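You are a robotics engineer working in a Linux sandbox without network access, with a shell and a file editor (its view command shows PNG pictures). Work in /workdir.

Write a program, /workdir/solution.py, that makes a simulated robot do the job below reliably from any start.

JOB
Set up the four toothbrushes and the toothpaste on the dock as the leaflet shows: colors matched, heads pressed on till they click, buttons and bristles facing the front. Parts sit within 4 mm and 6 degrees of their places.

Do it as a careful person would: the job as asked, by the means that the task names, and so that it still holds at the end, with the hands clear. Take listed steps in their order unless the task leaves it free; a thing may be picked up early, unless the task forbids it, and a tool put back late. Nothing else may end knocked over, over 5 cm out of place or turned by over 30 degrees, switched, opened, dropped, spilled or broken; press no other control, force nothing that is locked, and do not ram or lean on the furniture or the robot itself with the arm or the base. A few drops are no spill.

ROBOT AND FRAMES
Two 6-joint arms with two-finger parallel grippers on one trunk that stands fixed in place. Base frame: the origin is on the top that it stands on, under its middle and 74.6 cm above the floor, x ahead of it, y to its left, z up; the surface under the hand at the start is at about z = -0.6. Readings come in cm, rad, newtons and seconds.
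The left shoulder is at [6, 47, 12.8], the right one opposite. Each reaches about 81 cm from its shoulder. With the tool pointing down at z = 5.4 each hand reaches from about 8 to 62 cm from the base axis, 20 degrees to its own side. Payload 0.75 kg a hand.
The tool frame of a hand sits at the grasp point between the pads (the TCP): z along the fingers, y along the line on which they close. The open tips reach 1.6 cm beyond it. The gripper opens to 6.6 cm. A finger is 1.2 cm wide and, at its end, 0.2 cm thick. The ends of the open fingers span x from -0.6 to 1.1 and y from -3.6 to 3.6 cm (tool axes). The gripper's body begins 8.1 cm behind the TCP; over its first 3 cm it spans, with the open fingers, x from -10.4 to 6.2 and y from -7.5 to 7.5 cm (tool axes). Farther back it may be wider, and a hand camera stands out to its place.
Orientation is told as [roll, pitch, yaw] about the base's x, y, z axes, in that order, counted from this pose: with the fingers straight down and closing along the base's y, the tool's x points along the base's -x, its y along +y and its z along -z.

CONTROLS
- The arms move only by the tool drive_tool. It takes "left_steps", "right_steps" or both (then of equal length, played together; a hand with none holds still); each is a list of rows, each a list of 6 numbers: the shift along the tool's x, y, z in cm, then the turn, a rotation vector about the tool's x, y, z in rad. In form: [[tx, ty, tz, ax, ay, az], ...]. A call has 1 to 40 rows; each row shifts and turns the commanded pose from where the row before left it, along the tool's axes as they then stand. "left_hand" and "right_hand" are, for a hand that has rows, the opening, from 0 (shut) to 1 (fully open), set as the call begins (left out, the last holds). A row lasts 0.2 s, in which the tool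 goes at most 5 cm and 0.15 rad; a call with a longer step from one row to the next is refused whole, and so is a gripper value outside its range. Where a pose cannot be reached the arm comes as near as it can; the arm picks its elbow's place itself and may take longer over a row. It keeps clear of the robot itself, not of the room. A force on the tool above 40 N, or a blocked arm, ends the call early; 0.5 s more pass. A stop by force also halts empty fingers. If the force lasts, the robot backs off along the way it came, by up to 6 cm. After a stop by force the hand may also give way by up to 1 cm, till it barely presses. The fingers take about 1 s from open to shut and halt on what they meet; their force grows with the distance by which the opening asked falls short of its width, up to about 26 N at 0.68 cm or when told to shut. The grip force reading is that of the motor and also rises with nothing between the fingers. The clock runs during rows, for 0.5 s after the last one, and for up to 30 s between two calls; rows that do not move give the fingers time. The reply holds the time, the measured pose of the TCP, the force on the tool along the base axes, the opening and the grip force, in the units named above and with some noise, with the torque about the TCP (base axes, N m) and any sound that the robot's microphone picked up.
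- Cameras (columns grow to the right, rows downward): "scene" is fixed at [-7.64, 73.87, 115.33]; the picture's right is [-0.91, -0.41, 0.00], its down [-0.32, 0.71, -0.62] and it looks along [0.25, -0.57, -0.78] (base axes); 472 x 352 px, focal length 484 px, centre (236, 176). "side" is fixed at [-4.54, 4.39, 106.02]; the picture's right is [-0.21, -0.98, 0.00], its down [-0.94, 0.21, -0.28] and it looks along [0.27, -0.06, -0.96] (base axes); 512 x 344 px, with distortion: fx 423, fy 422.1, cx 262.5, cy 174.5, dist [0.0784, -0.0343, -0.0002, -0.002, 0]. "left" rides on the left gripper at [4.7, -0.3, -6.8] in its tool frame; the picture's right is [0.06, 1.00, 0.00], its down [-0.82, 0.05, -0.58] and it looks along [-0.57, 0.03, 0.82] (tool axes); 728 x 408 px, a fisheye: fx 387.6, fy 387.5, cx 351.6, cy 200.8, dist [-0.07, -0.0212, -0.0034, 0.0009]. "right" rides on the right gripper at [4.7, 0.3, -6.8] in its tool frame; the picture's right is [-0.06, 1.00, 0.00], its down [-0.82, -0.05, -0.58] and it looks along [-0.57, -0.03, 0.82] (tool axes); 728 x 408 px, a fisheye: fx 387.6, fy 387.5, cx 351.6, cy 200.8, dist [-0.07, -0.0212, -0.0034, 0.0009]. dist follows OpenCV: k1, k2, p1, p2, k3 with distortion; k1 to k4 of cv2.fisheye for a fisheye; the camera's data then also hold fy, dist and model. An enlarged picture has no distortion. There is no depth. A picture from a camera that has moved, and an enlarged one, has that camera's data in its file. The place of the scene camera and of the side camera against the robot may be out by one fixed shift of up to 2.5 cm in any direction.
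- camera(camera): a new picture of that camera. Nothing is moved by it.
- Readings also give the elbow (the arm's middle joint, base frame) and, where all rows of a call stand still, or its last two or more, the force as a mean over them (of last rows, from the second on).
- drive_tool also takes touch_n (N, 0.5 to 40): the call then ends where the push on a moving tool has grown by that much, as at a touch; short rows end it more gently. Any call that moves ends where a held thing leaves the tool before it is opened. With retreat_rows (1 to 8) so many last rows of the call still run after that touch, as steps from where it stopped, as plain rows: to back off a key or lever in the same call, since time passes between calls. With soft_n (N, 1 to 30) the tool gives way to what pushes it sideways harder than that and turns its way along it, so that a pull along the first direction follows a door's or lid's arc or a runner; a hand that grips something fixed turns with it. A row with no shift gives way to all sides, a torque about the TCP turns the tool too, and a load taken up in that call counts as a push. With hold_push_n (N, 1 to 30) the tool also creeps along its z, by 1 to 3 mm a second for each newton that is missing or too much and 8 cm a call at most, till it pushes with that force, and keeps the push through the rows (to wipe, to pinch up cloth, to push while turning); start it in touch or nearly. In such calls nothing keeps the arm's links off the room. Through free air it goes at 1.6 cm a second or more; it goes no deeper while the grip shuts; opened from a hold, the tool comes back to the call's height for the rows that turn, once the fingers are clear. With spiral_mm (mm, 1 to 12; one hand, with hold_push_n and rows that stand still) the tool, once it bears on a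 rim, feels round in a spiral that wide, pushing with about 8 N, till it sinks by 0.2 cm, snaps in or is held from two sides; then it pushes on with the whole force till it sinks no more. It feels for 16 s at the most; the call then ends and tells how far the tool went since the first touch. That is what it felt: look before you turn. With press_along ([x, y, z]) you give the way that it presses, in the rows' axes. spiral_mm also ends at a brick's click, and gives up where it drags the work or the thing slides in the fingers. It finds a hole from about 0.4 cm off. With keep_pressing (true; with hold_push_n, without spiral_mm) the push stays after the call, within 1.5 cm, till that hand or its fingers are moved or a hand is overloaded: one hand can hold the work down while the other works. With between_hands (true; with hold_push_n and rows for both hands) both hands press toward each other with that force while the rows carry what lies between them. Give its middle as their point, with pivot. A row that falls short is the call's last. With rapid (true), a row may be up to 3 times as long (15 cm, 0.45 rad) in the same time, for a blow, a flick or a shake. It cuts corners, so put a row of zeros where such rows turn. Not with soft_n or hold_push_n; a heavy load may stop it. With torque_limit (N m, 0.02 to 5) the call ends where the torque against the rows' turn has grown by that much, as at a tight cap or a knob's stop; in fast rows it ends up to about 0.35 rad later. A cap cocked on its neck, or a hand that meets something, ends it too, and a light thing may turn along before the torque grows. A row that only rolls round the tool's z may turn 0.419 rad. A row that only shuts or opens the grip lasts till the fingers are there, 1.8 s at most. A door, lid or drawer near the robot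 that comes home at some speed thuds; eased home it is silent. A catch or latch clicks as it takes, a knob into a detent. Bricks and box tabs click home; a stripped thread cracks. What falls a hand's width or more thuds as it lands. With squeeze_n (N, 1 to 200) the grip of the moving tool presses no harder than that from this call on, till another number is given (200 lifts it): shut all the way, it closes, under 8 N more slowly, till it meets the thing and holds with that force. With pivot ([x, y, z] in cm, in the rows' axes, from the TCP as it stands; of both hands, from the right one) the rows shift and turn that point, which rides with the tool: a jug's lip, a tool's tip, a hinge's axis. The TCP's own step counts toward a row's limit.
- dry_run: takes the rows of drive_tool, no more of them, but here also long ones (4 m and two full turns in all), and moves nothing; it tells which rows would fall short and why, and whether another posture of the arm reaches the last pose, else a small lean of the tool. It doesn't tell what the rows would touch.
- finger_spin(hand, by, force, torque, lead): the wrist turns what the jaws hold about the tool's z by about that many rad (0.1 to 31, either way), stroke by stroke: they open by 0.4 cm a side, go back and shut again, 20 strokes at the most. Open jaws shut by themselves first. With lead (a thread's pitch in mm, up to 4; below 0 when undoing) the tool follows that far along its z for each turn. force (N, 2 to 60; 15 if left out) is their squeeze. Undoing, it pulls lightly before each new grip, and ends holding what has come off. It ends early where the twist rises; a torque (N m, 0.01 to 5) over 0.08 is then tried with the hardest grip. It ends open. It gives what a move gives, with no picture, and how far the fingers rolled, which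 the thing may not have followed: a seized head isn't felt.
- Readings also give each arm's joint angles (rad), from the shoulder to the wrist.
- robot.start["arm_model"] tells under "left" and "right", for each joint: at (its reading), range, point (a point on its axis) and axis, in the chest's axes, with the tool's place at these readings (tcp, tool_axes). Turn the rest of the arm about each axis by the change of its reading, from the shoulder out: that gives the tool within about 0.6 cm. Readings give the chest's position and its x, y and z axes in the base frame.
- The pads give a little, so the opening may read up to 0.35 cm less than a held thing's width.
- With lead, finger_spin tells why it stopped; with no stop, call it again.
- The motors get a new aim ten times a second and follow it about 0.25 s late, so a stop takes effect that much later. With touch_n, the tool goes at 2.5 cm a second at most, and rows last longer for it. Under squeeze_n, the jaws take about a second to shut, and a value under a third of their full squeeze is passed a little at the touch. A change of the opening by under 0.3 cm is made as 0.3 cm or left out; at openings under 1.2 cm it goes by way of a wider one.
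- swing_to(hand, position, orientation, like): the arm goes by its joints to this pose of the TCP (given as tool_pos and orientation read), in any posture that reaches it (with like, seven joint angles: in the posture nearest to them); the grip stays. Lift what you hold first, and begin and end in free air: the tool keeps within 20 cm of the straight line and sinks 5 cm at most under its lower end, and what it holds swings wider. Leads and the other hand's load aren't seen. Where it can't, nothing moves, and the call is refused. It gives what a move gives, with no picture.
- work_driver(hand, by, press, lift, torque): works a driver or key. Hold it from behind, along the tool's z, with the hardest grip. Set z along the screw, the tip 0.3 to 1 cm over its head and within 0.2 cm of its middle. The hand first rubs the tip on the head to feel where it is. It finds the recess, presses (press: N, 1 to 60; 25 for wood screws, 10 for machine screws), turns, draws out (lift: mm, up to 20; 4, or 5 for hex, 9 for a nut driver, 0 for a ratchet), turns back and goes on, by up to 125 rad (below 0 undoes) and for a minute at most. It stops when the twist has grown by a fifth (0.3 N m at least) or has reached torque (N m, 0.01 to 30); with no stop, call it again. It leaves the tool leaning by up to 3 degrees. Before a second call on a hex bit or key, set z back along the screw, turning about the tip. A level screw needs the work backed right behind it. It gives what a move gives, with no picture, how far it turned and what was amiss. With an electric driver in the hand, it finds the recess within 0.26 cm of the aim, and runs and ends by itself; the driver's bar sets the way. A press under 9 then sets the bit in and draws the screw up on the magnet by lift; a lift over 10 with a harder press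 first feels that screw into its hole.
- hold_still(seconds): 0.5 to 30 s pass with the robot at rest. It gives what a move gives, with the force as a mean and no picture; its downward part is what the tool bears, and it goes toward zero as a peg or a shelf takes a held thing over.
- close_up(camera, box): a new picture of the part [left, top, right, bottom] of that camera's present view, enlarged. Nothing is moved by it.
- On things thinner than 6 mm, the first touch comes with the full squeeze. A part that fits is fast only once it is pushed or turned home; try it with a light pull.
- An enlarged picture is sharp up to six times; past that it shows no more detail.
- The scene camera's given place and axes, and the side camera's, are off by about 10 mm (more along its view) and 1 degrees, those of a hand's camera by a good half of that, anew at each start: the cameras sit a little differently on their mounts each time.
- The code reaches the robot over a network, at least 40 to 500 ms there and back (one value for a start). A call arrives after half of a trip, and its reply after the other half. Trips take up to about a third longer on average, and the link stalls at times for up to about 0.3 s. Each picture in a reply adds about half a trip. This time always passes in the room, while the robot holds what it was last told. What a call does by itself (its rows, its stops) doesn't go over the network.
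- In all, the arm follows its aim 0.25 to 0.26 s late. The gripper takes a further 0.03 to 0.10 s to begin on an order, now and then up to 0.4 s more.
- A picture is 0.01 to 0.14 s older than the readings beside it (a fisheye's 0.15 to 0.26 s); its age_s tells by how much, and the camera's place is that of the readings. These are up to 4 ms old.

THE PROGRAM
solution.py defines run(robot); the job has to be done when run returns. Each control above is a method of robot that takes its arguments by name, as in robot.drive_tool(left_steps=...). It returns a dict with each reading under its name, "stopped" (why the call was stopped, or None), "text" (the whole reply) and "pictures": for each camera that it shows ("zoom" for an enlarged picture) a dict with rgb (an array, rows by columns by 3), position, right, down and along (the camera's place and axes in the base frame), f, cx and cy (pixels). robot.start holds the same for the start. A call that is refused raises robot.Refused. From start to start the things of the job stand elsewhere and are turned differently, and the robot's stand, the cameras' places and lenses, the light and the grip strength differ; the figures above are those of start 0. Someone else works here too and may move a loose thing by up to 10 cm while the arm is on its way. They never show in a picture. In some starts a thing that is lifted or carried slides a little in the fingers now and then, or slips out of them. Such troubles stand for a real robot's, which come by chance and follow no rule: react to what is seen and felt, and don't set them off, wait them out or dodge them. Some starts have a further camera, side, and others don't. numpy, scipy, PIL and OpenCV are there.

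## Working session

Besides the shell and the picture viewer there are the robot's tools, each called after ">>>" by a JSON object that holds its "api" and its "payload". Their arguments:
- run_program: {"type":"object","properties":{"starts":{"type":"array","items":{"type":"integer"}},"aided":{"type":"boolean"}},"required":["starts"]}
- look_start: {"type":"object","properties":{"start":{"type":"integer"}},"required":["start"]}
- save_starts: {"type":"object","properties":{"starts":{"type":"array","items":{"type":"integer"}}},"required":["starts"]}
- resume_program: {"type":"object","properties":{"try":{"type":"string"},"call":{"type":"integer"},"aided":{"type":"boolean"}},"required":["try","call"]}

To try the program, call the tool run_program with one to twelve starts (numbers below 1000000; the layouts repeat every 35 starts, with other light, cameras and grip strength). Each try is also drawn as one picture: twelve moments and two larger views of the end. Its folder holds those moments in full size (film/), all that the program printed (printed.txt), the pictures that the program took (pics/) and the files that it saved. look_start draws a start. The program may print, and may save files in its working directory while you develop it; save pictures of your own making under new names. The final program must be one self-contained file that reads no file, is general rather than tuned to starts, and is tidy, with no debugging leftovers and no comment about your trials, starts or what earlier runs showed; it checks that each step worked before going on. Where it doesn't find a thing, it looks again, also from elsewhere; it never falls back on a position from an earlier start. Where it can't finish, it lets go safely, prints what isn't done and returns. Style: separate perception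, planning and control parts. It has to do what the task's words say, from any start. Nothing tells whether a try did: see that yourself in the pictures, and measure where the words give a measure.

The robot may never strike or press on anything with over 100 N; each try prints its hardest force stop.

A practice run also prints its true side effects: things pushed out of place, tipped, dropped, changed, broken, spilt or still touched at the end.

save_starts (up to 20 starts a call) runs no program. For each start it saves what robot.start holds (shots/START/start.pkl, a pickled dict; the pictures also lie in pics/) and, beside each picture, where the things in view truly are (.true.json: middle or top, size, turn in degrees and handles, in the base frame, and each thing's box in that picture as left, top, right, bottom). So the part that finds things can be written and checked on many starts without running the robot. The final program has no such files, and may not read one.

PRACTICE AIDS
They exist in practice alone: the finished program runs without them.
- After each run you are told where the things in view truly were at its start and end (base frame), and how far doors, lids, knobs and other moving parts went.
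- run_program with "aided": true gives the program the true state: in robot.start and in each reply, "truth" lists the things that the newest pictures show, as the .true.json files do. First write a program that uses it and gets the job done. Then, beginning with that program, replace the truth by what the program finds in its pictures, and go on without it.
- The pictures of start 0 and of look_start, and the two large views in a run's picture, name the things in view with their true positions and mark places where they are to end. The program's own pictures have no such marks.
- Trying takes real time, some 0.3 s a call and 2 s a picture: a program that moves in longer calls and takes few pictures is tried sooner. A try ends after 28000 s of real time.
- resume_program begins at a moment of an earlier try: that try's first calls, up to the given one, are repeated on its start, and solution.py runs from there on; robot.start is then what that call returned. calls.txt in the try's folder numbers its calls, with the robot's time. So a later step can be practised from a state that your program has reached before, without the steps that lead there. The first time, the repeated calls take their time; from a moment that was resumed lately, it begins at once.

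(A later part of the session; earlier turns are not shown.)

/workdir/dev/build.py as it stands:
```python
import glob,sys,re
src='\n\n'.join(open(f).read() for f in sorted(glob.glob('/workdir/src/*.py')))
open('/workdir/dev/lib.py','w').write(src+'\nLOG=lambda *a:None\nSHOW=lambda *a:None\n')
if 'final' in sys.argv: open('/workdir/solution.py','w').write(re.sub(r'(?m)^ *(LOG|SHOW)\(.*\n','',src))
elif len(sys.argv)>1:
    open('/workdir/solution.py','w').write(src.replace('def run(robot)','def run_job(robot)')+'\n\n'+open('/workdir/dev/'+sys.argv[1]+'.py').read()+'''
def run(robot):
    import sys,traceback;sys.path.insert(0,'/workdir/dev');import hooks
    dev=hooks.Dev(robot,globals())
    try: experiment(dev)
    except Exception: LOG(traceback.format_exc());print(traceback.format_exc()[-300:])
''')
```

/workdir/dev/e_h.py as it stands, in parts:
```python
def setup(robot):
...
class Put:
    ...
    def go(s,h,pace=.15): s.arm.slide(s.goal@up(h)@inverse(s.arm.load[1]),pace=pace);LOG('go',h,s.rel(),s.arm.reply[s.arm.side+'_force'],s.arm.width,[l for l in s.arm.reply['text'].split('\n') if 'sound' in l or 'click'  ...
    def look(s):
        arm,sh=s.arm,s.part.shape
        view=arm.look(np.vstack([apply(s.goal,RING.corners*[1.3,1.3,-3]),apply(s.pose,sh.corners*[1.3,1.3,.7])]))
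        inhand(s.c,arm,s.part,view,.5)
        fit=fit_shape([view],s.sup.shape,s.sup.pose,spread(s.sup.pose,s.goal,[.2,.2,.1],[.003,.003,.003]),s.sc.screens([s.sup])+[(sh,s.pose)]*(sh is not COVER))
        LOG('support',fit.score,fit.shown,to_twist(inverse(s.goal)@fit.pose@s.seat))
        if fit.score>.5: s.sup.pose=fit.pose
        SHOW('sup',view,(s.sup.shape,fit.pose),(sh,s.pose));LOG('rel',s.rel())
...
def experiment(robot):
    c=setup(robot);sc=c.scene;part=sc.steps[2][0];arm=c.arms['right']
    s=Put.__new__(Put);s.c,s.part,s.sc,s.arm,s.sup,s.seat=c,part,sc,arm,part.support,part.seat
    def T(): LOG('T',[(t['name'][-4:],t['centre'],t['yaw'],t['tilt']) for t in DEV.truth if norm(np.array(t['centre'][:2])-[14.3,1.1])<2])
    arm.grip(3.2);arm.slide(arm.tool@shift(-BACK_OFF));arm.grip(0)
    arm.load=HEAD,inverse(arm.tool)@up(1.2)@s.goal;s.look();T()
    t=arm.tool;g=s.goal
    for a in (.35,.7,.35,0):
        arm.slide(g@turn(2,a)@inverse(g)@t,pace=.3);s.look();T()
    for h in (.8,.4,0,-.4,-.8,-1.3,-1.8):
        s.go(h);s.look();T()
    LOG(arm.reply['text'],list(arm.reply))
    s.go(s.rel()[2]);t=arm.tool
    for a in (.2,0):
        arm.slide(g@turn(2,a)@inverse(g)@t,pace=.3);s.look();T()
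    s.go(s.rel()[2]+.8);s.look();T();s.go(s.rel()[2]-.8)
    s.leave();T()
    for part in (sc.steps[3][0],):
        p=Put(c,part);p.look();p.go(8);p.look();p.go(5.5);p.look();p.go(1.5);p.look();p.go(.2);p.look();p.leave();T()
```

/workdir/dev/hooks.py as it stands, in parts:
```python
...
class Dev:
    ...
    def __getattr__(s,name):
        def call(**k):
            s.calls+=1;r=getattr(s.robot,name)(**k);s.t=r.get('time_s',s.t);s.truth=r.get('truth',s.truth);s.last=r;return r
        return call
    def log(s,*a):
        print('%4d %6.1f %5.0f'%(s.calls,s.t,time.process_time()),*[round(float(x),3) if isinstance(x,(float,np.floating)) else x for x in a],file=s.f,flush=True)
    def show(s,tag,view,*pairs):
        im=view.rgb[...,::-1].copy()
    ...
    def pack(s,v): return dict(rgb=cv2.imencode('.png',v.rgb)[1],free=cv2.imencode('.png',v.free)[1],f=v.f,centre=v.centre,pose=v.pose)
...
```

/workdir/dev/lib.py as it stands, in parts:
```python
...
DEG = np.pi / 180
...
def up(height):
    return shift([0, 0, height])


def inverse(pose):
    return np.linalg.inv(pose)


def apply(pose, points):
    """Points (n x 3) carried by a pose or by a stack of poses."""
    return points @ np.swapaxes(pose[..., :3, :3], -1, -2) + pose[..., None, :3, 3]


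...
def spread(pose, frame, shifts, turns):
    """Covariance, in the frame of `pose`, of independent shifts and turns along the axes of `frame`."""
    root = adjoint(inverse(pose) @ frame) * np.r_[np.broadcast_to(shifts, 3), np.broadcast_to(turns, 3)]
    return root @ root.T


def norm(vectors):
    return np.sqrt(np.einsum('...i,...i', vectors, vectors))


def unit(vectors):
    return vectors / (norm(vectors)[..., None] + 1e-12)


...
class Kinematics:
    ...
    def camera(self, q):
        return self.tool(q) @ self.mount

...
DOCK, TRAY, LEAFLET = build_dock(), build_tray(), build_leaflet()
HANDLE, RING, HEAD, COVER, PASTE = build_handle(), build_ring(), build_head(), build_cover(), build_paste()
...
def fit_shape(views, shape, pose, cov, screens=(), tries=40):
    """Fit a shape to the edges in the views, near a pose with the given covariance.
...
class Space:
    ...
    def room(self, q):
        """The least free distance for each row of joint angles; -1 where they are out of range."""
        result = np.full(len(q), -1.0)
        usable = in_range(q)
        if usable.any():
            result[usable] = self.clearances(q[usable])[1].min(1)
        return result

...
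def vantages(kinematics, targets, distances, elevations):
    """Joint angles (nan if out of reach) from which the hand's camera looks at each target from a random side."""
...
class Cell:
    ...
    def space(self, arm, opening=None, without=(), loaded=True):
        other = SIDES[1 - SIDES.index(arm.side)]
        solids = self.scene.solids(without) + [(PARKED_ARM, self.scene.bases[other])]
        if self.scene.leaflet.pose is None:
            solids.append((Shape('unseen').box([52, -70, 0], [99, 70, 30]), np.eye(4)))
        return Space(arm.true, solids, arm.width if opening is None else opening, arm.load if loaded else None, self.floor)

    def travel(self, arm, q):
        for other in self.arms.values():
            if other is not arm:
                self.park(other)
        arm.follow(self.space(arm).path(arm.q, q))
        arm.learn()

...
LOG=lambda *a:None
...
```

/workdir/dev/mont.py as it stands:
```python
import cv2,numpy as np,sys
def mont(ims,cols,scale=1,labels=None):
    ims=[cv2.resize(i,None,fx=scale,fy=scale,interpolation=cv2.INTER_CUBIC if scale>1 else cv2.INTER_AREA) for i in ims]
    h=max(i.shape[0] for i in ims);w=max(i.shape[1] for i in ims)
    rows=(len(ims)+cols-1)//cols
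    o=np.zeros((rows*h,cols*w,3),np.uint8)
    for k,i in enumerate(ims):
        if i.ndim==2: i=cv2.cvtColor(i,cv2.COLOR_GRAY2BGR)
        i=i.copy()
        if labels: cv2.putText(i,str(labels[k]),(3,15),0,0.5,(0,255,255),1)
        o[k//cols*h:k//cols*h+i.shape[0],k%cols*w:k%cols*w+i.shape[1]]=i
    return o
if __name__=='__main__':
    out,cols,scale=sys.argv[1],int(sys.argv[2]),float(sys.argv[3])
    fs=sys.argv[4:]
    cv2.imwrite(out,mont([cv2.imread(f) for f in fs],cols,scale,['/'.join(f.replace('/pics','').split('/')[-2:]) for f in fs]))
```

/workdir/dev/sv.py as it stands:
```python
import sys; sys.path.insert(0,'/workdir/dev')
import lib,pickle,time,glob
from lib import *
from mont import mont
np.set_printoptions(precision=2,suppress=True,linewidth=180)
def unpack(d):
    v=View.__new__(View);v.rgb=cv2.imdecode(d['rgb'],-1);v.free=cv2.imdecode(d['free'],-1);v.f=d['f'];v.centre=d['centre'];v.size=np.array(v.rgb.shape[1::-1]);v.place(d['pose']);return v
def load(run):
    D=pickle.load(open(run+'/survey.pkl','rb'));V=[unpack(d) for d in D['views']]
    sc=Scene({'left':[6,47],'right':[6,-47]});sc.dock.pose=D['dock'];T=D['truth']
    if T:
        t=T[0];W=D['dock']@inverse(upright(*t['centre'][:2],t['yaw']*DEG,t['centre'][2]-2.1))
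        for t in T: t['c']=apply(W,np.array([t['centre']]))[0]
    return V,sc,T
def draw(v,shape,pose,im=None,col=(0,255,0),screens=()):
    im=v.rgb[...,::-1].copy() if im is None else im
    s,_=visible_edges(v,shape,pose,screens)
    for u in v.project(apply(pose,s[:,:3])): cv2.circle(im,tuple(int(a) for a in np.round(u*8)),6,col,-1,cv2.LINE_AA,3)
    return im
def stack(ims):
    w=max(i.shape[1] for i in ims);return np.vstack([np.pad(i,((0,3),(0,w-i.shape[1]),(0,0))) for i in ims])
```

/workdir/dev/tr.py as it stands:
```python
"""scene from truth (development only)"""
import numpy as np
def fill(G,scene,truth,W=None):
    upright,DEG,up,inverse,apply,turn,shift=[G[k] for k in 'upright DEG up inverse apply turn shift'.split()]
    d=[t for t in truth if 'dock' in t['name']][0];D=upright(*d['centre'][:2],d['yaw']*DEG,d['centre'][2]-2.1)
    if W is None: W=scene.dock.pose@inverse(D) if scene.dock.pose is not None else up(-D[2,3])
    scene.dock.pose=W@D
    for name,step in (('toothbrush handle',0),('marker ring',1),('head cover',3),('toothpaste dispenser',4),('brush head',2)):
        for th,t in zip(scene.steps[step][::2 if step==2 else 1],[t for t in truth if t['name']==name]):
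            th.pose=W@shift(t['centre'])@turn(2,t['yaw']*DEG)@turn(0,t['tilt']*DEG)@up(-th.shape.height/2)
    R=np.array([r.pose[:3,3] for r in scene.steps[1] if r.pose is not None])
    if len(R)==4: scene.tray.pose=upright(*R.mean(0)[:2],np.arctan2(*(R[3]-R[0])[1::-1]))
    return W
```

>>> {"api": "resume_program", "payload": {"try": "014_start15", "call": 295, "aided": true}}

```text
start 15: the program ran to its end; ended at 528 s after 59 calls; force stops 0; side effects: none; picture: runs/016_start15/film.png
truly, at the start (base frame, cm): charging dock middle [25.3, 7.0, 1.3], turned 28.0 degrees; toothbrush handle middle [7.1, 33.5, 6.7], turned -100.0 degrees; marker ring middle [34.9, -23.7, 0.9], turned -79.0 degrees; head cover middle [14.6, -17.8, 3.4], turned -3.0 degrees; toothbrush handle middle [11.8, 26.1, 6.7], turned -49.0 degrees; marker ring middle [32.8, -12.9, 0.9], turned -79.0 degrees; head cover middle [11.0, -23.6, 3.4], turned -78.0 degrees; toothbrush handle middle [19.9, 47.7, 6.7], turned -111.0 degrees; marker ring middle [36.0, -29.1, 0.9], turned -79.0 degrees; head cover middle [48.2, -24.1, 3.4], turned 69.0 degrees; toothbrush handle middle [30.7, 29.0, 6.7], turned -45.0 degrees; marker ring middle [33.9, -18.3, 0.9], turned -79.0 degrees; head cover middle [36.6, -37.3, 3.4], turned 135.0 degrees; toothpaste dispenser middle [23.3, 25.3, 6.3], turned 42.0 degrees; brush head middle [28.5, -19.3, 3.8], turned -79.0 degrees; brush head middle [30.6, -30.1, 3.8], turned -79.0 degrees
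truly, at the end (base frame, cm): charging dock middle [25.3, 7.0, 1.3], turned 28.0 degrees; toothbrush handle middle [14.2, 1.2, 8.1], turned 26.0 degrees; marker ring middle [14.2, 1.3, 13.1], turned -110.0 degrees; head cover middle [14.3, 1.2, 17.7], turned -51.0 degrees; toothbrush handle middle [19.6, 4.0, 8.1], turned 28.0 degrees; marker ring middle [19.6, 3.9, 13.1], turned 177.0 degrees; head cover middle [11.0, -23.6, 3.4], turned -78.0 degrees; toothbrush handle middle [24.8, 6.8, 8.1], turned 24.0 degrees; marker ring middle [24.8, 6.8, 13.1], turned -174.0 degrees; head cover middle [48.2, -24.1, 3.4], turned 69.0 degrees; toothbrush handle middle [30.1, 9.6, 8.1], turned 28.0 degrees; marker ring middle [30.2, 9.6, 13.1], turned -163.0 degrees; head cover middle [36.6, -37.3, 3.4], turned 135.0 degrees; toothpaste dispenser middle [23.3, 25.3, 6.3], turned 42.0 degrees; brush head middle [14.2, 1.2, 17.3], turned 21.0 degrees; brush head middle [31.3, -31.3, 3.8], turned -51.0 degrees
```

```bash
cd /workdir && cat runs/016_start15/log.txt | grep -v -E "support|inhand" | sed 's/ sd \[[^]]*\]//; s/truth-est., array//' | cut -c1-5,18-250; python3 dev/mont.py view/a.png 6 0.33 $(ls runs/016_start15/v*.jpg | grep -v inhand | tail -12)
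```

```text
 299  rel [ 0.15   0.091  1.142  0.006 -0.025  0.   ]
 299  T [('ndle', [14.3, 1.1, 8.1], 27.0, 1), ('ring', [14.4, 1.2, 13.1], -109.0, 1), ('head', [14.5, 1.0, 18.7], 29.0, 2)]
 301  rel [0.092 0.199 1.263 0.034 0.004 0.343]
 301  T [('ndle', [14.3, 1.1, 8.1], 27.0, 0), ('ring', [14.3, 1.2, 13.1], -109.0, 0), ('head', [14.4, 1.1, 18.8], 48.0, 2)]
 303  rel [0.084 0.202 1.255 0.027 0.008 0.697]
 303  T [('ndle', [14.3, 1.2, 8.1], 27.0, 1), ('ring', [14.4, 1.2, 13.1], -109.0, 1), ('head', [14.5, 1.1, 18.8], 68.0, 2)]
 305  rel [ 0.087  0.147  1.228  0.032 -0.001  0.357]
 305  T [('ndle', [14.3, 1.2, 8.1], 27.0, 0), ('ring', [14.4, 1.2, 13.1], -109.0, 0), ('head', [14.5, 1.1, 18.8], 49.0, 2)]
 307  rel [ 0.128  0.079  1.114  0.024 -0.003  0.003]
 307  T [('ndle', [14.3, 1.1, 8.1], 27.0, 1), ('ring', [14.4, 1.1, 13.1], -109.0, 1), ('head', [14.5, 0.9, 18.7], 28.0, 2)]
 308  go 0.8 [ 0.006  0.045  1.084  0.007 -0.003 -0.   ] [-3.0, -13.0, 0.4] 1.22 []
 309  rel [ 0.076  0.016  1.113  0.009 -0.003  0.001]
 309  T [('ndle', [14.3, 1.1, 8.1], 27.0, 1), ('ring', [14.3, 1.0, 13.1], -109.0, 1), ('head', [14.3, 0.9, 18.7], 28.0, 1)]
 310  go 0.4 [ 0.121  0.154  0.964  0.011 -0.01   0.003] [0.3, 2.2, 10.4] 1.22 []
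 311  rel [ 0.098  0.066  0.99   0.009 -0.011  0.002]
 311  T [('ndle', [14.3, 1.1, 8.1], 27.0, 0), ('ring', [14.3, 1.2, 13.1], -110.0, 0), ('head', [14.3, 1.0, 18.6], 28.0, 1)]
 312  go 0 [ 0.069  0.161  0.317  0.009 -0.006 -0.005] [1.9, 7.8, 14.4] 1.22 []
 313  rel [ 0.085  0.118  0.324  0.006 -0.003 -0.004]
 313  T [('ndle', [14.3, 1.2, 8.1], 27.0, 0), ('ring', [14.3, 1.2, 13.1], -110.0, 0), ('head', [14.3, 1.1, 17.9], 28.0, 1)]
 314  go -0.4 [ 0.149  0.209  0.253  0.015 -0.011  0.003] [1.6, 7.2, 18.7] 1.22 []
 315  rel [ 0.125  0.161  0.292  0.015 -0.013  0.003]
 315  T [('ndle', [14.3, 1.2, 8.1], 27.0, 0), ('ring', [14.3, 1.3, 13.1], -109.0, 0), ('head', [14.3, 1.2, 17.8], 28.0, 2)]
 316  go -0.8 [ 0.136  0.227  0.205  0.022 -0.013  0.004] [0.8, 3.7, 22.7] 1.22 []
 317  rel [ 0.13   0.178  0.247  0.02  -0.014  0.004]
 317  T [('ndle', [14.3, 1.2, 8.1], 27.0, 1), ('ring', [14.3, 1.3, 13.1], -110.0, 1), ('head', [14.3, 1.2, 17.7], 27.0, 1)]
 318  go -1.3 [ 0.165  0.176 -0.299  0.015 -0.016 -0.   ] [0.5, 2.9, 24.8] 1.21 []
 319  rel [ 0.11   0.142 -0.213 -0.007  0.006 -0.002]
 319  T [('ndle', [14.3, 1.2, 8.1], 26.0, 0), ('ring', [14.3, 1.3, 13.1], -110.0, 1), ('head', [14.3, 1.3, 17.3], 24.0, 1)]
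 320  go -1.8 [ 0.114  0.178 -0.259  0.027 -0.022  0.005] [1.8, 11.0, 29.0] 1.21 []
 321  rel [ 0.112  0.148 -0.208 -0.001  0.002  0.003]
 321  T [('ndle', [14.3, 1.2, 8.1], 26.0, 0), ('ring', [14.3, 1.3, 13.1], -111.0, 0), ('head', [14.3, 1.3, 17.3], 23.0, 0)]
 321  time_s: 486.3
left_5.62, 47.06, 37.95]
left_ [-0.007, -0.441, 0.005]
left_ -1.0, 4.9]
left_: [0.08, -0.26, 0.07]
left_
left_ 0.1
left_: [-0.014, -0.681, 0.0, 1.684, 0.01, 1.696, -0.007]
left_8, 46.79, 39.91]
right13.93, 1.21, 17.67]
right: [0.038, -0.334, 1.471]
right, 11.0, 29.0]
righte: [-0.38, -0.07, 0.08]
right
right: 33.1
rights: [1.381, 0.232, 0.0, 1.475, 0.075, 1.108, -0.122]
right, -34.5, 40.59]
rightw a turn about the tool's z of: [3.142, -2.793]
chest-0.01, 0.0, 12.79]
chest, 0.0, 0.0001], [0.0, 1.0, 0.0], [-0.0001, 0.0, 1.0]] ['stopped', 'text', 'time_s', 'left_tool_pos', 'left_orientation', 'left_force', 'left_wrist_torque', 'left_width', 'left_grasp_force', 'left_joint angles', 'left_elbow', 'right_t
 322  go -0.208 [ 0.015  0.006 -0.214  0.004 -0.001 -0.001] [2.1, 10.0, 22.9] 1.21 []
 324  rel [ 0.061  0.103 -0.263  0.002  0.001  0.184]
 324  T [('ndle', [14.2, 1.1, 8.1], 31.0, 0), ('ring', [14.2, 1.2, 13.1], -105.0, 0), ('head', [14.2, 1.1, 17.3], 29.0, 0)]
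 326  rel [ 0.071  0.094 -0.264 -0.    -0.003  0.01 ]
 326  T [('ndle', [14.2, 1.1, 8.1], 26.0, 1), ('ring', [14.2, 1.1, 13.1], -111.0, 1), ('head', [14.2, 1.0, 17.3], 21.0, 1)]
 327  go 0.536 [-0.198 -0.238 -0.241 -0.018  0.01   0.001] [-1.8, -4.9, 5.3] 1.21 []
 328  rel [ 0.021  0.024 -0.194  0.005 -0.003  0.002]
 328  T [('ndle', [14.2, 0.9, 8.1], 25.0, 2), ('ring', [14.2, 0.8, 13.1], -111.0, 2), ('head', [14.1, 0.6, 17.3], 21.0, 2)]
 329  go -0.994 [ 0.192  0.288 -0.266  0.014 -0.011 -0.001] [-0.9, -2.8, 27.5] 1.21 []
 332  AFTER 0.716 [ 0.034  0.081  0.059  0.002  0.021 -0.   ] ('([-0.056,  0.4  , -0.202]), 'tilt', 1, 'yaw', 22.0, 'est tilt 1.1')
 333  CHECKPOINT blue head
 333  T [('ndle', [14.2, 1.2, 8.1], 26.0, 0), ('ring', [14.2, 1.3, 13.1], -110.0, 0), ('head', [14.3, 1.2, 17.3], 22.0, 1)]
 333  PICK clear cover right 0.266 pitch 55.0 [ 14.565 -18.072   6.245]
 336  seen 0.77 1.0 ('([-0.115,  0.025, -0.01 ]), 'tilt', 0, 'yaw', -3.0, 'est tilt 0.4')
 337  at [ 0.009  0.261  0.257 -0.008 -0.009  0.011]
 338  shut 2.5 7.1 [-0.015  0.251  0.262 -0.005 -0.007  0.008]
 340  place 0.132
 342  rel [-0.309  0.37   8.843  0.003 -0.003 -0.002]
 343  go 8 [-0.169  0.172  7.983 -0.001  0.001  0.001] [6.4, 16.1, 5.8] 2.5 []
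 344  rel [-0.289  0.166  7.886 -0.002 -0.     0.004]
 345  go 5.5 [-0.087  0.071  5.605 -0.     0.001  0.002] [6.2, 14.7, 5.3] 2.5 []
 346  rel [ 0.095  0.09   5.553  0.004 -0.009  0.001]
 347  go 1.5 [-0.136  0.168  2.01   0.007  0.016 -0.009] [4.3, 8.9, 11.9] 2.5 []
 348  rel [-0.069  0.171  2.017  0.005  0.005 -0.009]
 349  go 0.2 [ 0.186 -0.047  0.224  0.001 -0.002 -0.004] [0.4, 1.3, 6.7] 2.5 []
 350  rel [ 0.161 -0.043  0.135  0.005 -0.003 -0.003]
 353  AFTER 0.69 [-0.186  0.254 -0.073 -0.012 -0.016  0.   ] ('([-0.075,  0.137, -0.072]), 'tilt', 0, 'yaw', -51.0, 'est tilt 0.5')
 354  CHECKPOINT clear cover
 354  T [('ndle', [14.2, 1.2, 8.1], 26.0, 0), ('ring', [14.2, 1.3, 13.1], -110.0, 0), ('over', [14.3, 1.2, 17.7], -51.0, 0), ('head', [14.2, 1.2, 17.3], 21.0, 0)]
```

View /workdir/view/a.png

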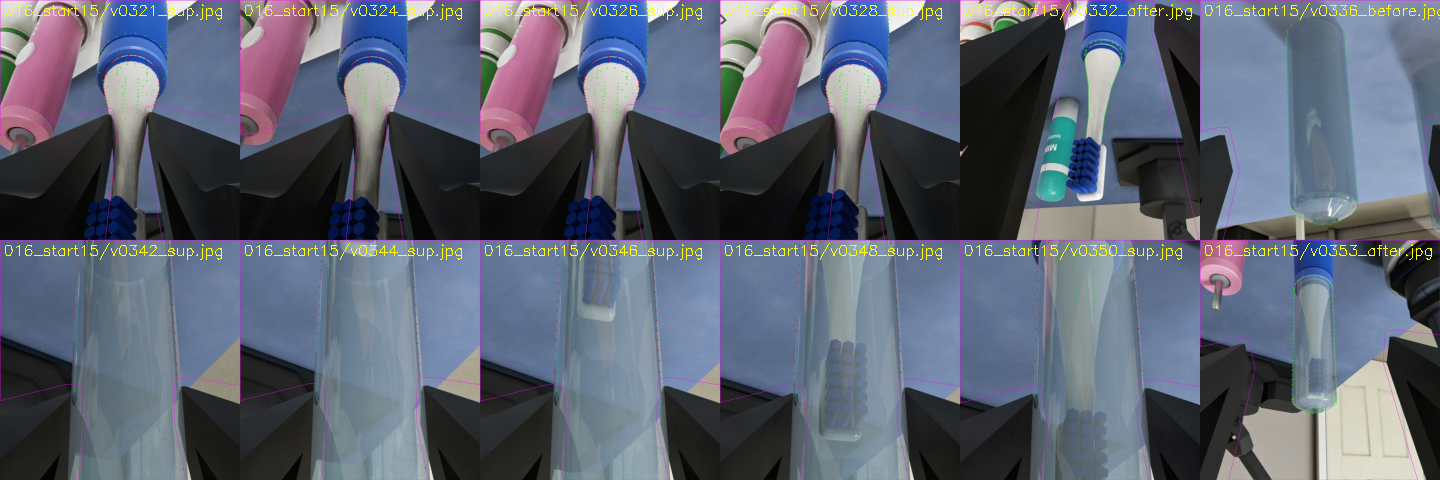

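```bash
cd /workdir && python3 - <<'EOF'
s=open('dev/hooks.py').read()
s=s.replace("s.last=r;return r","s.last=r\n            odd=[l for l in r['text'].split('\\n') if l.strip() and not l.startswith(('time_s','left_','right_','chest ','right wrist','left wrist'))]\n            if odd and odd!=getattr(s,'odd',None) and name!='close_up' or 'ound' in r['text'] and name=='close_up' and 'round' not in r['text']: s.log('ODD',name,odd)\n            return r").replace("s.n=0;","s.n=0;s.odd=None;")
open('dev/hooks.py','w').write(s)
s=open('dev/e_h.py').read()
i=s.index("    LOG(arm.reply['text'],list")
s=s[:i].replace("s.go(h);s.look();T()","s.go(h);LOG(list(DEV.last)[18:]);s.look();LOG(DEV.last['text'],list(DEV.last));T()")
open('dev/e_h.py','w').write(s)
EOF
python3 dev/build.py e_h
```

```text
(no output)
```

>>> {"api": "resume_program", "payload": {"try": "014_start15", "call": 295, "aided": true}}

```text
start 15: the program ran to its end; ended at 487 s after 26 calls; force stops 0; side effects: tb blue head is still touched; picture: runs/017_start15/film.png
truly, at the start (base frame, cm): charging dock middle [25.3, 7.0, 1.3], turned 28.0 degrees; toothbrush handle middle [7.1, 33.5, 6.7], turned -100.0 degrees; marker ring middle [34.9, -23.7, 0.9], turned -79.0 degrees; head cover middle [14.6, -17.8, 3.4], turned -3.0 degrees; toothbrush handle middle [11.8, 26.1, 6.7], turned -49.0 degrees; marker ring middle [32.8, -12.9, 0.9], turned -79.0 degrees; head cover middle [11.0, -23.6, 3.4], turned -78.0 degrees; toothbrush handle middle [19.9, 47.7, 6.7], turned -111.0 degrees; marker ring middle [36.0, -29.1, 0.9], turned -79.0 degrees; head cover middle [48.2, -24.1, 3.4], turned 69.0 degrees; toothbrush handle middle [30.7, 29.0, 6.7], turned -45.0 degrees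; marker ring middle [33.9, -18.3, 0.9], turned -79.0 degrees; head cover middle [36.6, -37.3, 3.4], turned 135.0 degrees; toothpaste dispenser middle [23.3, 25.3, 6.3], turned 42.0 degrees; brush head middle [28.5, -19.3, 3.8], turned -79.0 degrees; brush head middle [30.6, -30.1, 3.8], turned -79.0 degrees
truly, at the end (base frame, cm): charging dock middle [25.3, 7.0, 1.3], turned 28.0 degrees; toothbrush handle middle [14.2, 1.2, 8.1], turned 25.0 degrees; marker ring middle [14.2, 1.3, 13.1], turned -111.0 degrees; head cover middle [14.6, -17.8, 3.4], turned -3.0 degrees; toothbrush handle middle [19.6, 4.0, 8.1], turned 27.0 degrees; marker ring middle [19.6, 3.9, 13.1], turned 177.0 degrees; head cover middle [11.0, -23.6, 3.4], turned -78.0 degrees; toothbrush handle middle [24.8, 6.8, 8.1], turned 24.0 degrees; marker ring middle [24.8, 6.8, 13.1], turned -174.0 degrees; head cover middle [48.2, -24.1, 3.4], turned 69.0 degrees; toothbrush handle middle [30.1, 9.6, 8.1], turned 28.0 degrees; marker ring middle [30.2, 9.6, 13.1], turned -163.0 degrees; head cover middle [36.6, -37.3, 3.4], turned 135.0 degrees; toothpaste dispenser middle [23.3, 25.3, 6.3], turned 42.0 degrees; brush head middle [14.2, 1.3, 17.3], turned 23.0 degrees; brush head middle [31.3, -31.3, 3.8], turned -51.0 degrees
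```

```bash
cd /workdir && grep -v -E "support|inhand| rel " runs/017_start15/log.txt | tail -22 | cut -c1-300; grep -A3 "right_elbow" runs/016_start15/log.txt | cut -c1-200
```

```text
 313  479.4     2 2.27 times; it has an f, cx and cy of its own ['stopped', 'text', '2.27 times; it has an f, cx and cy of its own', 'truth', 'pictures']
 313  479.4     2 T [('ndle', [14.3, 1.1, 8.1], 27.0, 0), ('ring', [14.3, 1.1, 13.1], -109.0, 0), ('head', [14.3, 1.0, 18.0], 28.0, 1)]
 314  481.1     2 ODD drive_tool ["right joints allow a turn about the tool's z of: [3.142, -2.793]"]
 314  481.1     2 go -0.4 [ 0.161  0.205  0.224  0.014 -0.009 -0.002] [0.3, 4.7, 15.3] 1.22 []
 314  481.1     2 ['right_elbow', "right joints allow a turn about the tool's z of", 'chest position', 'chest axes', 'truth', 'pictures']
 315  481.1     2 2.27 times; it has an f, cx and cy of its own ['stopped', 'text', '2.27 times; it has an f, cx and cy of its own', 'truth', 'pictures']
 315  481.1     2 T [('ndle', [14.3, 1.2, 8.1], 27.0, 0), ('ring', [14.3, 1.3, 13.1], -109.0, 0), ('head', [14.3, 1.1, 17.8], 28.0, 1)]
 316  482.8     2 ODD drive_tool ["right joints allow a turn about the tool's z of: [3.142, -2.793]"]
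 316  482.8     2 go -0.8 [ 0.113  0.151  0.127  0.018 -0.014  0.005] [-1.9, -5.3, 15.9] 1.22 []
 316  482.8     2 ['right_elbow', "right joints allow a turn about the tool's z of", 'chest position', 'chest axes', 'truth', 'pictures']
 317  482.8     2 2.27 times; it has an f, cx and cy of its own ['stopped', 'text', '2.27 times; it has an f, cx and cy of its own', 'truth', 'pictures']
 317  482.8     2 T [('ndle', [14.3, 1.2, 8.1], 27.0, 0), ('ring', [14.3, 1.2, 13.1], -109.0, 0), ('head', [14.3, 1.1, 17.7], 27.0, 1)]
 318  484.6     2 ODD drive_tool ["right joints allow a turn about the tool's z of: [3.142, -2.793]", 'heard: snap']
 318  484.6     2 go -1.3 [ 0.194  0.251 -0.291  0.018 -0.018  0.003] [1.0, 6.2, 25.9] 1.21 []
 318  484.6     2 ['right_elbow', "right joints allow a turn about the tool's z of", 'chest position', 'chest axes', 'heard', 'truth', 'pictures']
 319  484.6     2 2.27 times; it has an f, cx and cy of its own ['stopped', 'text', '2.27 times; it has an f, cx and cy of its own', 'truth', 'pictures']
 319  484.6     2 T [('ndle', [14.3, 1.2, 8.1], 27.0, 0), ('ring', [14.3, 1.3, 13.1], -110.0, 0), ('head', [14.3, 1.2, 17.3], 24.0, 0)]
 320  486.5     2 ODD drive_tool ["right joints allow a turn about the tool's z of: [3.142, -2.793]"]
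 320  486.5     2 go -1.8 [ 0.07   0.317 -1.006  0.015 -0.01   0.002] [1.0, 7.8, 29.1] 1.22 []
 320  486.5     2 ['right_elbow', "right joints allow a turn about the tool's z of", 'chest position', 'chest axes', 'truth', 'pictures']
 321  486.5     2 2.25 times; it has an f, cx and cy of its own ['stopped', 'text', '2.25 times; it has an f, cx and cy of its own', 'truth', 'pictures']
 321  486.5     2 T [('ndle', [14.2, 1.2, 8.1], 25.0, 0), ('ring', [14.2, 1.3, 13.1], -111.0, 1), ('head', [14.2, 1.3, 17.3], 23.0, 1)]
right_elbow: [8.4, -34.5, 40.59]
right joints allow a turn about the tool's z of: [3.142, -2.793]
chest position: [-0.01, 0.0, 12.79]
chest axes: [[1.0, 0.0, 0.0001], [0.0, 1.0, 0.0], [-0.0001, 0.0, 1.0]] ['stopped', 'text', 'time_s', 'left_tool_pos', 'left_orientation', 'left_force', 'left_wrist_torque', 'left_width', 'left_grasp_f
 322  487.8     2 go -0.208 [ 0.015  0.006 -0.214  0.004 -0.001 -0.001] [2.1, 10.0, 22.9] 1.21 []
 324  490.0     2 inhand 0.896 0.729 [-0.04   0.001 -0.051  0.006  0.002 -0.002] sd [0.01  0.013 0.022 0.009 0.007] ('truth-est', array([-0.149, -0.054,  0.084]), 'tilt', 0, 'yaw', 29.0, 'est tilt 0.7
 324  490.0     2 support 0.891 0.138 [-0.068 -0.042  0.037  0.    -0.    -0.   ]
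```

```bash
cd /workdir
sed -i "s/'right wrist','left wrist'/'right joints','left joints'/" dev/hooks.py; sed -i 's/\[::2 if step==2 else 1\]//' dev/tr.py
cat dev/e_x.py > dev/e_h.py; cat >> dev/e_h.py <<'EOF'
def experiment(robot):
    import pickle
    c=setup(robot);sc=c.scene;arm=c.arms['right'];c.floor=10;out=[]
    for tag,pose,pts,n,d in [('head',sc.steps[2][0].pose,HEAD.corners*1.2-[0,0,.7],20,(14,22)),('ring',sc.steps[1][1].pose,RING.corners*1.6,10,(15,22)),('top',sc.steps[0][0].pose,RING.corners*[1.5,1.5,13]+[0,0,6.5],14,(12,20)),
                           ('cover',sc.steps[3][0].pose,COVER.corners*1.2-[0,0,.7],10,(14,22)),('tray',sc.tray.pose,TRAY.corners,8,(22,28))]:
        P=apply(pose,pts);dirs=np.zeros((1,3))
        for i in range(n):
            q=vantages(arm.true,np.tile(P.mean(0),(2500,1)),d,(10,75));q=q[c.space(arm).room(q)>1.2]
            u=unit(arm.true.camera(q)[:,:3,3]-P.mean(0));k=np.argmax(norm(u[:,None]-dirs).min(1)-.03*norm(q-arm.q));dirs=np.vstack([dirs,u[k]])
            c.travel(arm,q[k]);out.append((tag,pose,DEV.pack(arm.look(P))))
    pickle.dump((out,c.W,sc.dock.pose),open('multi.pkl','wb'))
EOF
python3 dev/build.py e_h;echo /workdir/runs/012_start15/cp0169.pkl > dev/resume.txt; cat dev/geo.py
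```

```text
import sys; sys.path.insert(0,'/workdir/dev')
from lib import *
import k0,pickle
from mont import mont
np.set_printoptions(precision=3,suppress=True,linewidth=160)
def darkmask(v):
    m=(cv2.blur(v.rgb,(5,5)).max(2)<45).astype(np.uint8)
    m=cv2.morphologyEx(m,cv2.MORPH_OPEN,np.ones((25,25),np.uint8))
    v.free=1-cv2.dilate(m,np.ones((25,25),np.uint8)); return v
def draw(v,shape,pose,im=None,col=(0,255,0),others=()):
    im=v.rgb[...,::-1].copy() if im is None else im
    s,_=visible_edges(v,shape,pose,others)
    for u in v.project(apply(pose,s[:,:3])): cv2.circle(im,tuple(int(a) for a in np.round(u*8)),8,col,-1,cv2.LINE_AA,3)
    return im
def geofit(make,P,views,poses,iters=4,sig=2.5,prior=0.1):
    names=list(P);x=np.array([P[n] for n in names],float)
    for it in range(iters):
        sh=make(dict(zip(names,x)));shs=[make(dict(zip(names,x+1e-5*np.eye(len(x))[i]))) for i in range(len(x))]
        H=np.eye(len(x))/prior**2;g=np.zeros(len(x));back=[];rs=[]
        for v,pose in zip(views,poses):
            eye=apply(inverse(pose),v.eye[None])[0];e=sh.edges(eye)
            ok=(e[:,6]>0)&~sh.hides(eye,e[:,:3],-0.015)&v.shows(apply(pose,e[:,:3]))
            px,n,J=edge_motion(v,pose,e[ok]);off,st=v.edges_across(px,n,int(3*sig+3))
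            w=st*np.exp(-.5*(off/sig)**2);k=w.argmax(1);r=off[np.arange(len(k)),k];w=w.max(1)
            G=np.stack([((s.edges(eye)[ok,:3]-e[ok,:3])/1e-5*J[:,:3]).sum(1) for s in shs],1)
            A=np.linalg.inv(J.T*w@J+np.eye(6)*np.r_[1,1,1,100,100,100]);B=J.T*w@G
            H+=G.T*w@G-B.T@A@B;g+=G.T@(w*r)-B.T@A@(J.T@(w*r));back.append((A,B,J.T@(w*r)));rs.append((np.sqrt((w*r*r).sum()/w.sum()),w.mean()))
        d=np.linalg.solve(H,g);x+=d
        for i,(A,B,b) in enumerate(back): poses[i]=poses[i]@from_twist(A@(b-B@d))
        sig=max(1,sig*.75)
    print('rms,w',np.mean(rs,0));print(' '.join('%s=%.3f(%.3f)'%t for t in zip(names,x,np.sqrt(np.diag(np.linalg.inv(H))))))
    return dict(zip(names,x))
CAL=pickle.load(open('/workdir/dev/cal.pkl','rb'))
def calview(no,l):
    h=l['h'];C=CAL[no,h];q=k0.getq(l['r'],h);K0=Kinematics(k0.SH[h],np.eye(4));K=Kinematics(k0.SH[h],inverse(K0.tool(q))@k0.camT(l['p']),C['err'])
    v=View(l['p'],K.tool(q)@K.mount);v.mount=K.mount;v.tag=l.get('tag');v.width=l['r'][h+'_width']
    return v
def truepose(t): return shift(np.array(t['centre'])-[0,0,t['size'][2]/2])@turn(2,t['yaw']*DEG)
def onplane(v,px,z):
    d=v.pose[:3,:3]@np.r_[(np.array(px)-v.centre)/v.f,1];return v.eye+d*(z-v.eye[2])/d[2]
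def loadviews(run,no):
    D=pickle.load(open(f'/workdir/runs/{run}_start{no}/log.pkl','rb'))
    return [calview(no,l) for l in D['log']],D['start']['truth']
def rect(v,pose,u0,u1,w0,w1,ppc,face=True,grid=1):
    """picture on the plane through pose's z axis (horizontal = z), facing the eye"""
    e=apply(inverse(pose),v.eye[None])[0]
    if face: pose=pose@turn(2,np.arctan2(e[1],e[0]))
    U,W=np.meshgrid(np.arange(u0,u1,1/ppc),np.arange(w0,w1,1/ppc))
    P=np.stack([0*U,W,U],-1) if face is not None else np.stack([U,-W,0*U],-1)
    im=cv2.remap(v.rgb[...,::-1],v.project(P@pose[:3,:3].T+pose[:3,3]).astype(np.float32),None,cv2.INTER_CUBIC)
    for u in np.arange(np.ceil(u0/grid)*grid,u1,grid):
        x=int(round((u-u0)*ppc));im[::4,min(x,im.shape[1]-1)]=(0,255,255);cv2.putText(im,'%g'%u,(x+2,12),0,.4,(0,0,255))
    for w in np.arange(np.ceil(w0/grid)*grid,w1,grid):
        y=int(round((w-w0)*ppc));im[min(y,im.shape[0]-1),::4]=(0,255,255);cv2.putText(im,'%g'%(w if face is not None else -w),(2,y-2),0,.4,(0,0,255))
    return im
def stack(ims):
    w=max(i.shape[1] for i in ims);return np.vstack([np.pad(i,((0,3),(0,w-i.shape[1]),(0,0))) for i in ims])
class Plot:
    def __init__(s,x0,x1,y0,y1,w=600,h=500,gx=.5,gy=.5):
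        s.a=(x0,x1,y0,y1,w,h);s.im=np.zeros((h,w,3),np.uint8)
        for x in np.arange(np.ceil(x0/gx)*gx,x1,gx): u=s.p(x,0)[0];s.im[::3,min(u,w-1)]=90;cv2.putText(s.im,'%g'%round(x,4),(u,h-4),0,.4,(255,255,255))
        for y in np.arange(np.ceil(y0/gy)*gy,y1,gy): u=s.p(0,y)[1];s.im[min(u,h-1),::3]=90;cv2.putText(s.im,'%g'%round(y,4),(0,u),0,.4,(255,255,255))
    def p(s,x,y): x0,x1,y0,y1,w,h=s.a;return int((x-x0)/(x1-x0)*w),int((y1-y)/(y1-y0)*h)
    def dots(s,xy,rgb,r=2):
        for (x,y),c in zip(xy,np.broadcast_to(rgb,(len(xy),3))): cv2.circle(s.im,s.p(x,y),r,[int(a) for a in c[::-1]],-1)
```

>>> {"api": "resume_program", "payload": {"try": "012_start15", "call": 169, "aided": true}}

```text
start 15: the program ran to its end; ended at 577 s after 125 calls; force stops 0; side effects: none; picture: runs/018_start15/film.png
truly, at the start (base frame, cm): charging dock middle [25.3, 7.0, 1.3], turned 28.0 degrees; toothbrush handle middle [7.1, 33.5, 6.7], turned -100.0 degrees; marker ring middle [34.9, -23.7, 0.9], turned -79.0 degrees; head cover middle [14.6, -17.8, 3.4], turned -3.0 degrees; toothbrush handle middle [11.8, 26.1, 6.7], turned -49.0 degrees; marker ring middle [32.8, -12.9, 0.9], turned -79.0 degrees; head cover middle [11.0, -23.6, 3.4], turned -78.0 degrees; toothbrush handle middle [19.9, 47.7, 6.7], turned -111.0 degrees; marker ring middle [36.0, -29.1, 0.9], turned -79.0 degrees; head cover middle [48.2, -24.1, 3.4], turned 69.0 degrees; toothbrush handle middle [30.7, 29.0, 6.7], turned -45.0 degrees; marker ring middle [33.9, -18.3, 0.9], turned -79.0 degrees; head cover middle [36.6, -37.3, 3.4], turned 135.0 degrees; toothpaste dispenser middle [23.3, 25.3, 6.3], turned 42.0 degrees; brush head middle [28.5, -19.3, 3.8],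 turned -79.0 degrees; brush head middle [30.6, -30.1, 3.8], turned -79.0 degrees
truly, at the end (base frame, cm): charging dock middle [25.3, 7.0, 1.3], turned 28.0 degrees; toothbrush handle middle [14.3, 1.2, 8.1], turned 27.0 degrees; marker ring middle [34.9, -23.7, 0.9], turned -79.0 degrees; head cover middle [14.6, -17.8, 3.4], turned -3.0 degrees; toothbrush handle middle [19.6, 4.0, 8.1], turned 27.0 degrees; marker ring middle [32.8, -12.9, 0.9], turned -79.0 degrees; head cover middle [11.0, -23.6, 3.4], turned -78.0 degrees; toothbrush handle middle [24.8, 6.7, 8.1], turned 28.0 degrees; marker ring middle [36.0, -29.1, 0.9], turned -79.0 degrees; head cover middle [48.2, -24.1, 3.4], turned 69.0 degrees; toothbrush handle middle [30.1, 9.6, 8.1], turned 28.0 degrees; marker ring middle [33.9, -18.3, 0.9], turned -79.0 degrees; head cover middle [36.6, -37.3, 3.4], turned 135.0 degrees; toothpaste dispenser middle [23.3, 25.3, 6.3], turned 42.0 degrees; brush head middle [28.5, -19.3, 3.8], turned -79.0 degrees; brush head middle [30.6, -30.1, 3.8], turned -79.0 degrees
```

```bash
cd /workdir/dev && cat > m0.py <<'EOF'
from geo import *
from sv import unpack
out,W,dockpose=pickle.load(open('/workdir/runs/018_start15/multi.pkl','rb'))
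def group(tag): return [unpack(d) for t,p,d in out if t==tag],[p for t,p,d in out if t==tag][0]
def joint(tag,shape):
    V,p=group(tag);f=fit_shape(V,shape,p,spread(p,p,.2,[.004,.004,1e-4]));return V,f.pose
if __name__=='__main__':
    V,p=joint('head',HEAD);print(p[:3,3])
    ang=lambda v,p:(lambda e:(np.arctan2(e[0],-e[1])/DEG,np.arctan2(e[2],norm(e[:2]))/DEG,norm(e)))(apply(inverse(p),v.eye[None])[0])
    V.sort(key=lambda v:ang(v,p)[0])
    cv2.imwrite('../view/a.png',mont([v.rgb[...,::-1] for v in V],7,.3,['%d %d %d'%ang(v,p@up(6.5)) for v in V]))
EOF
python3 m0.py
```

```text
[ 28.33 -19.71   0.61]
```

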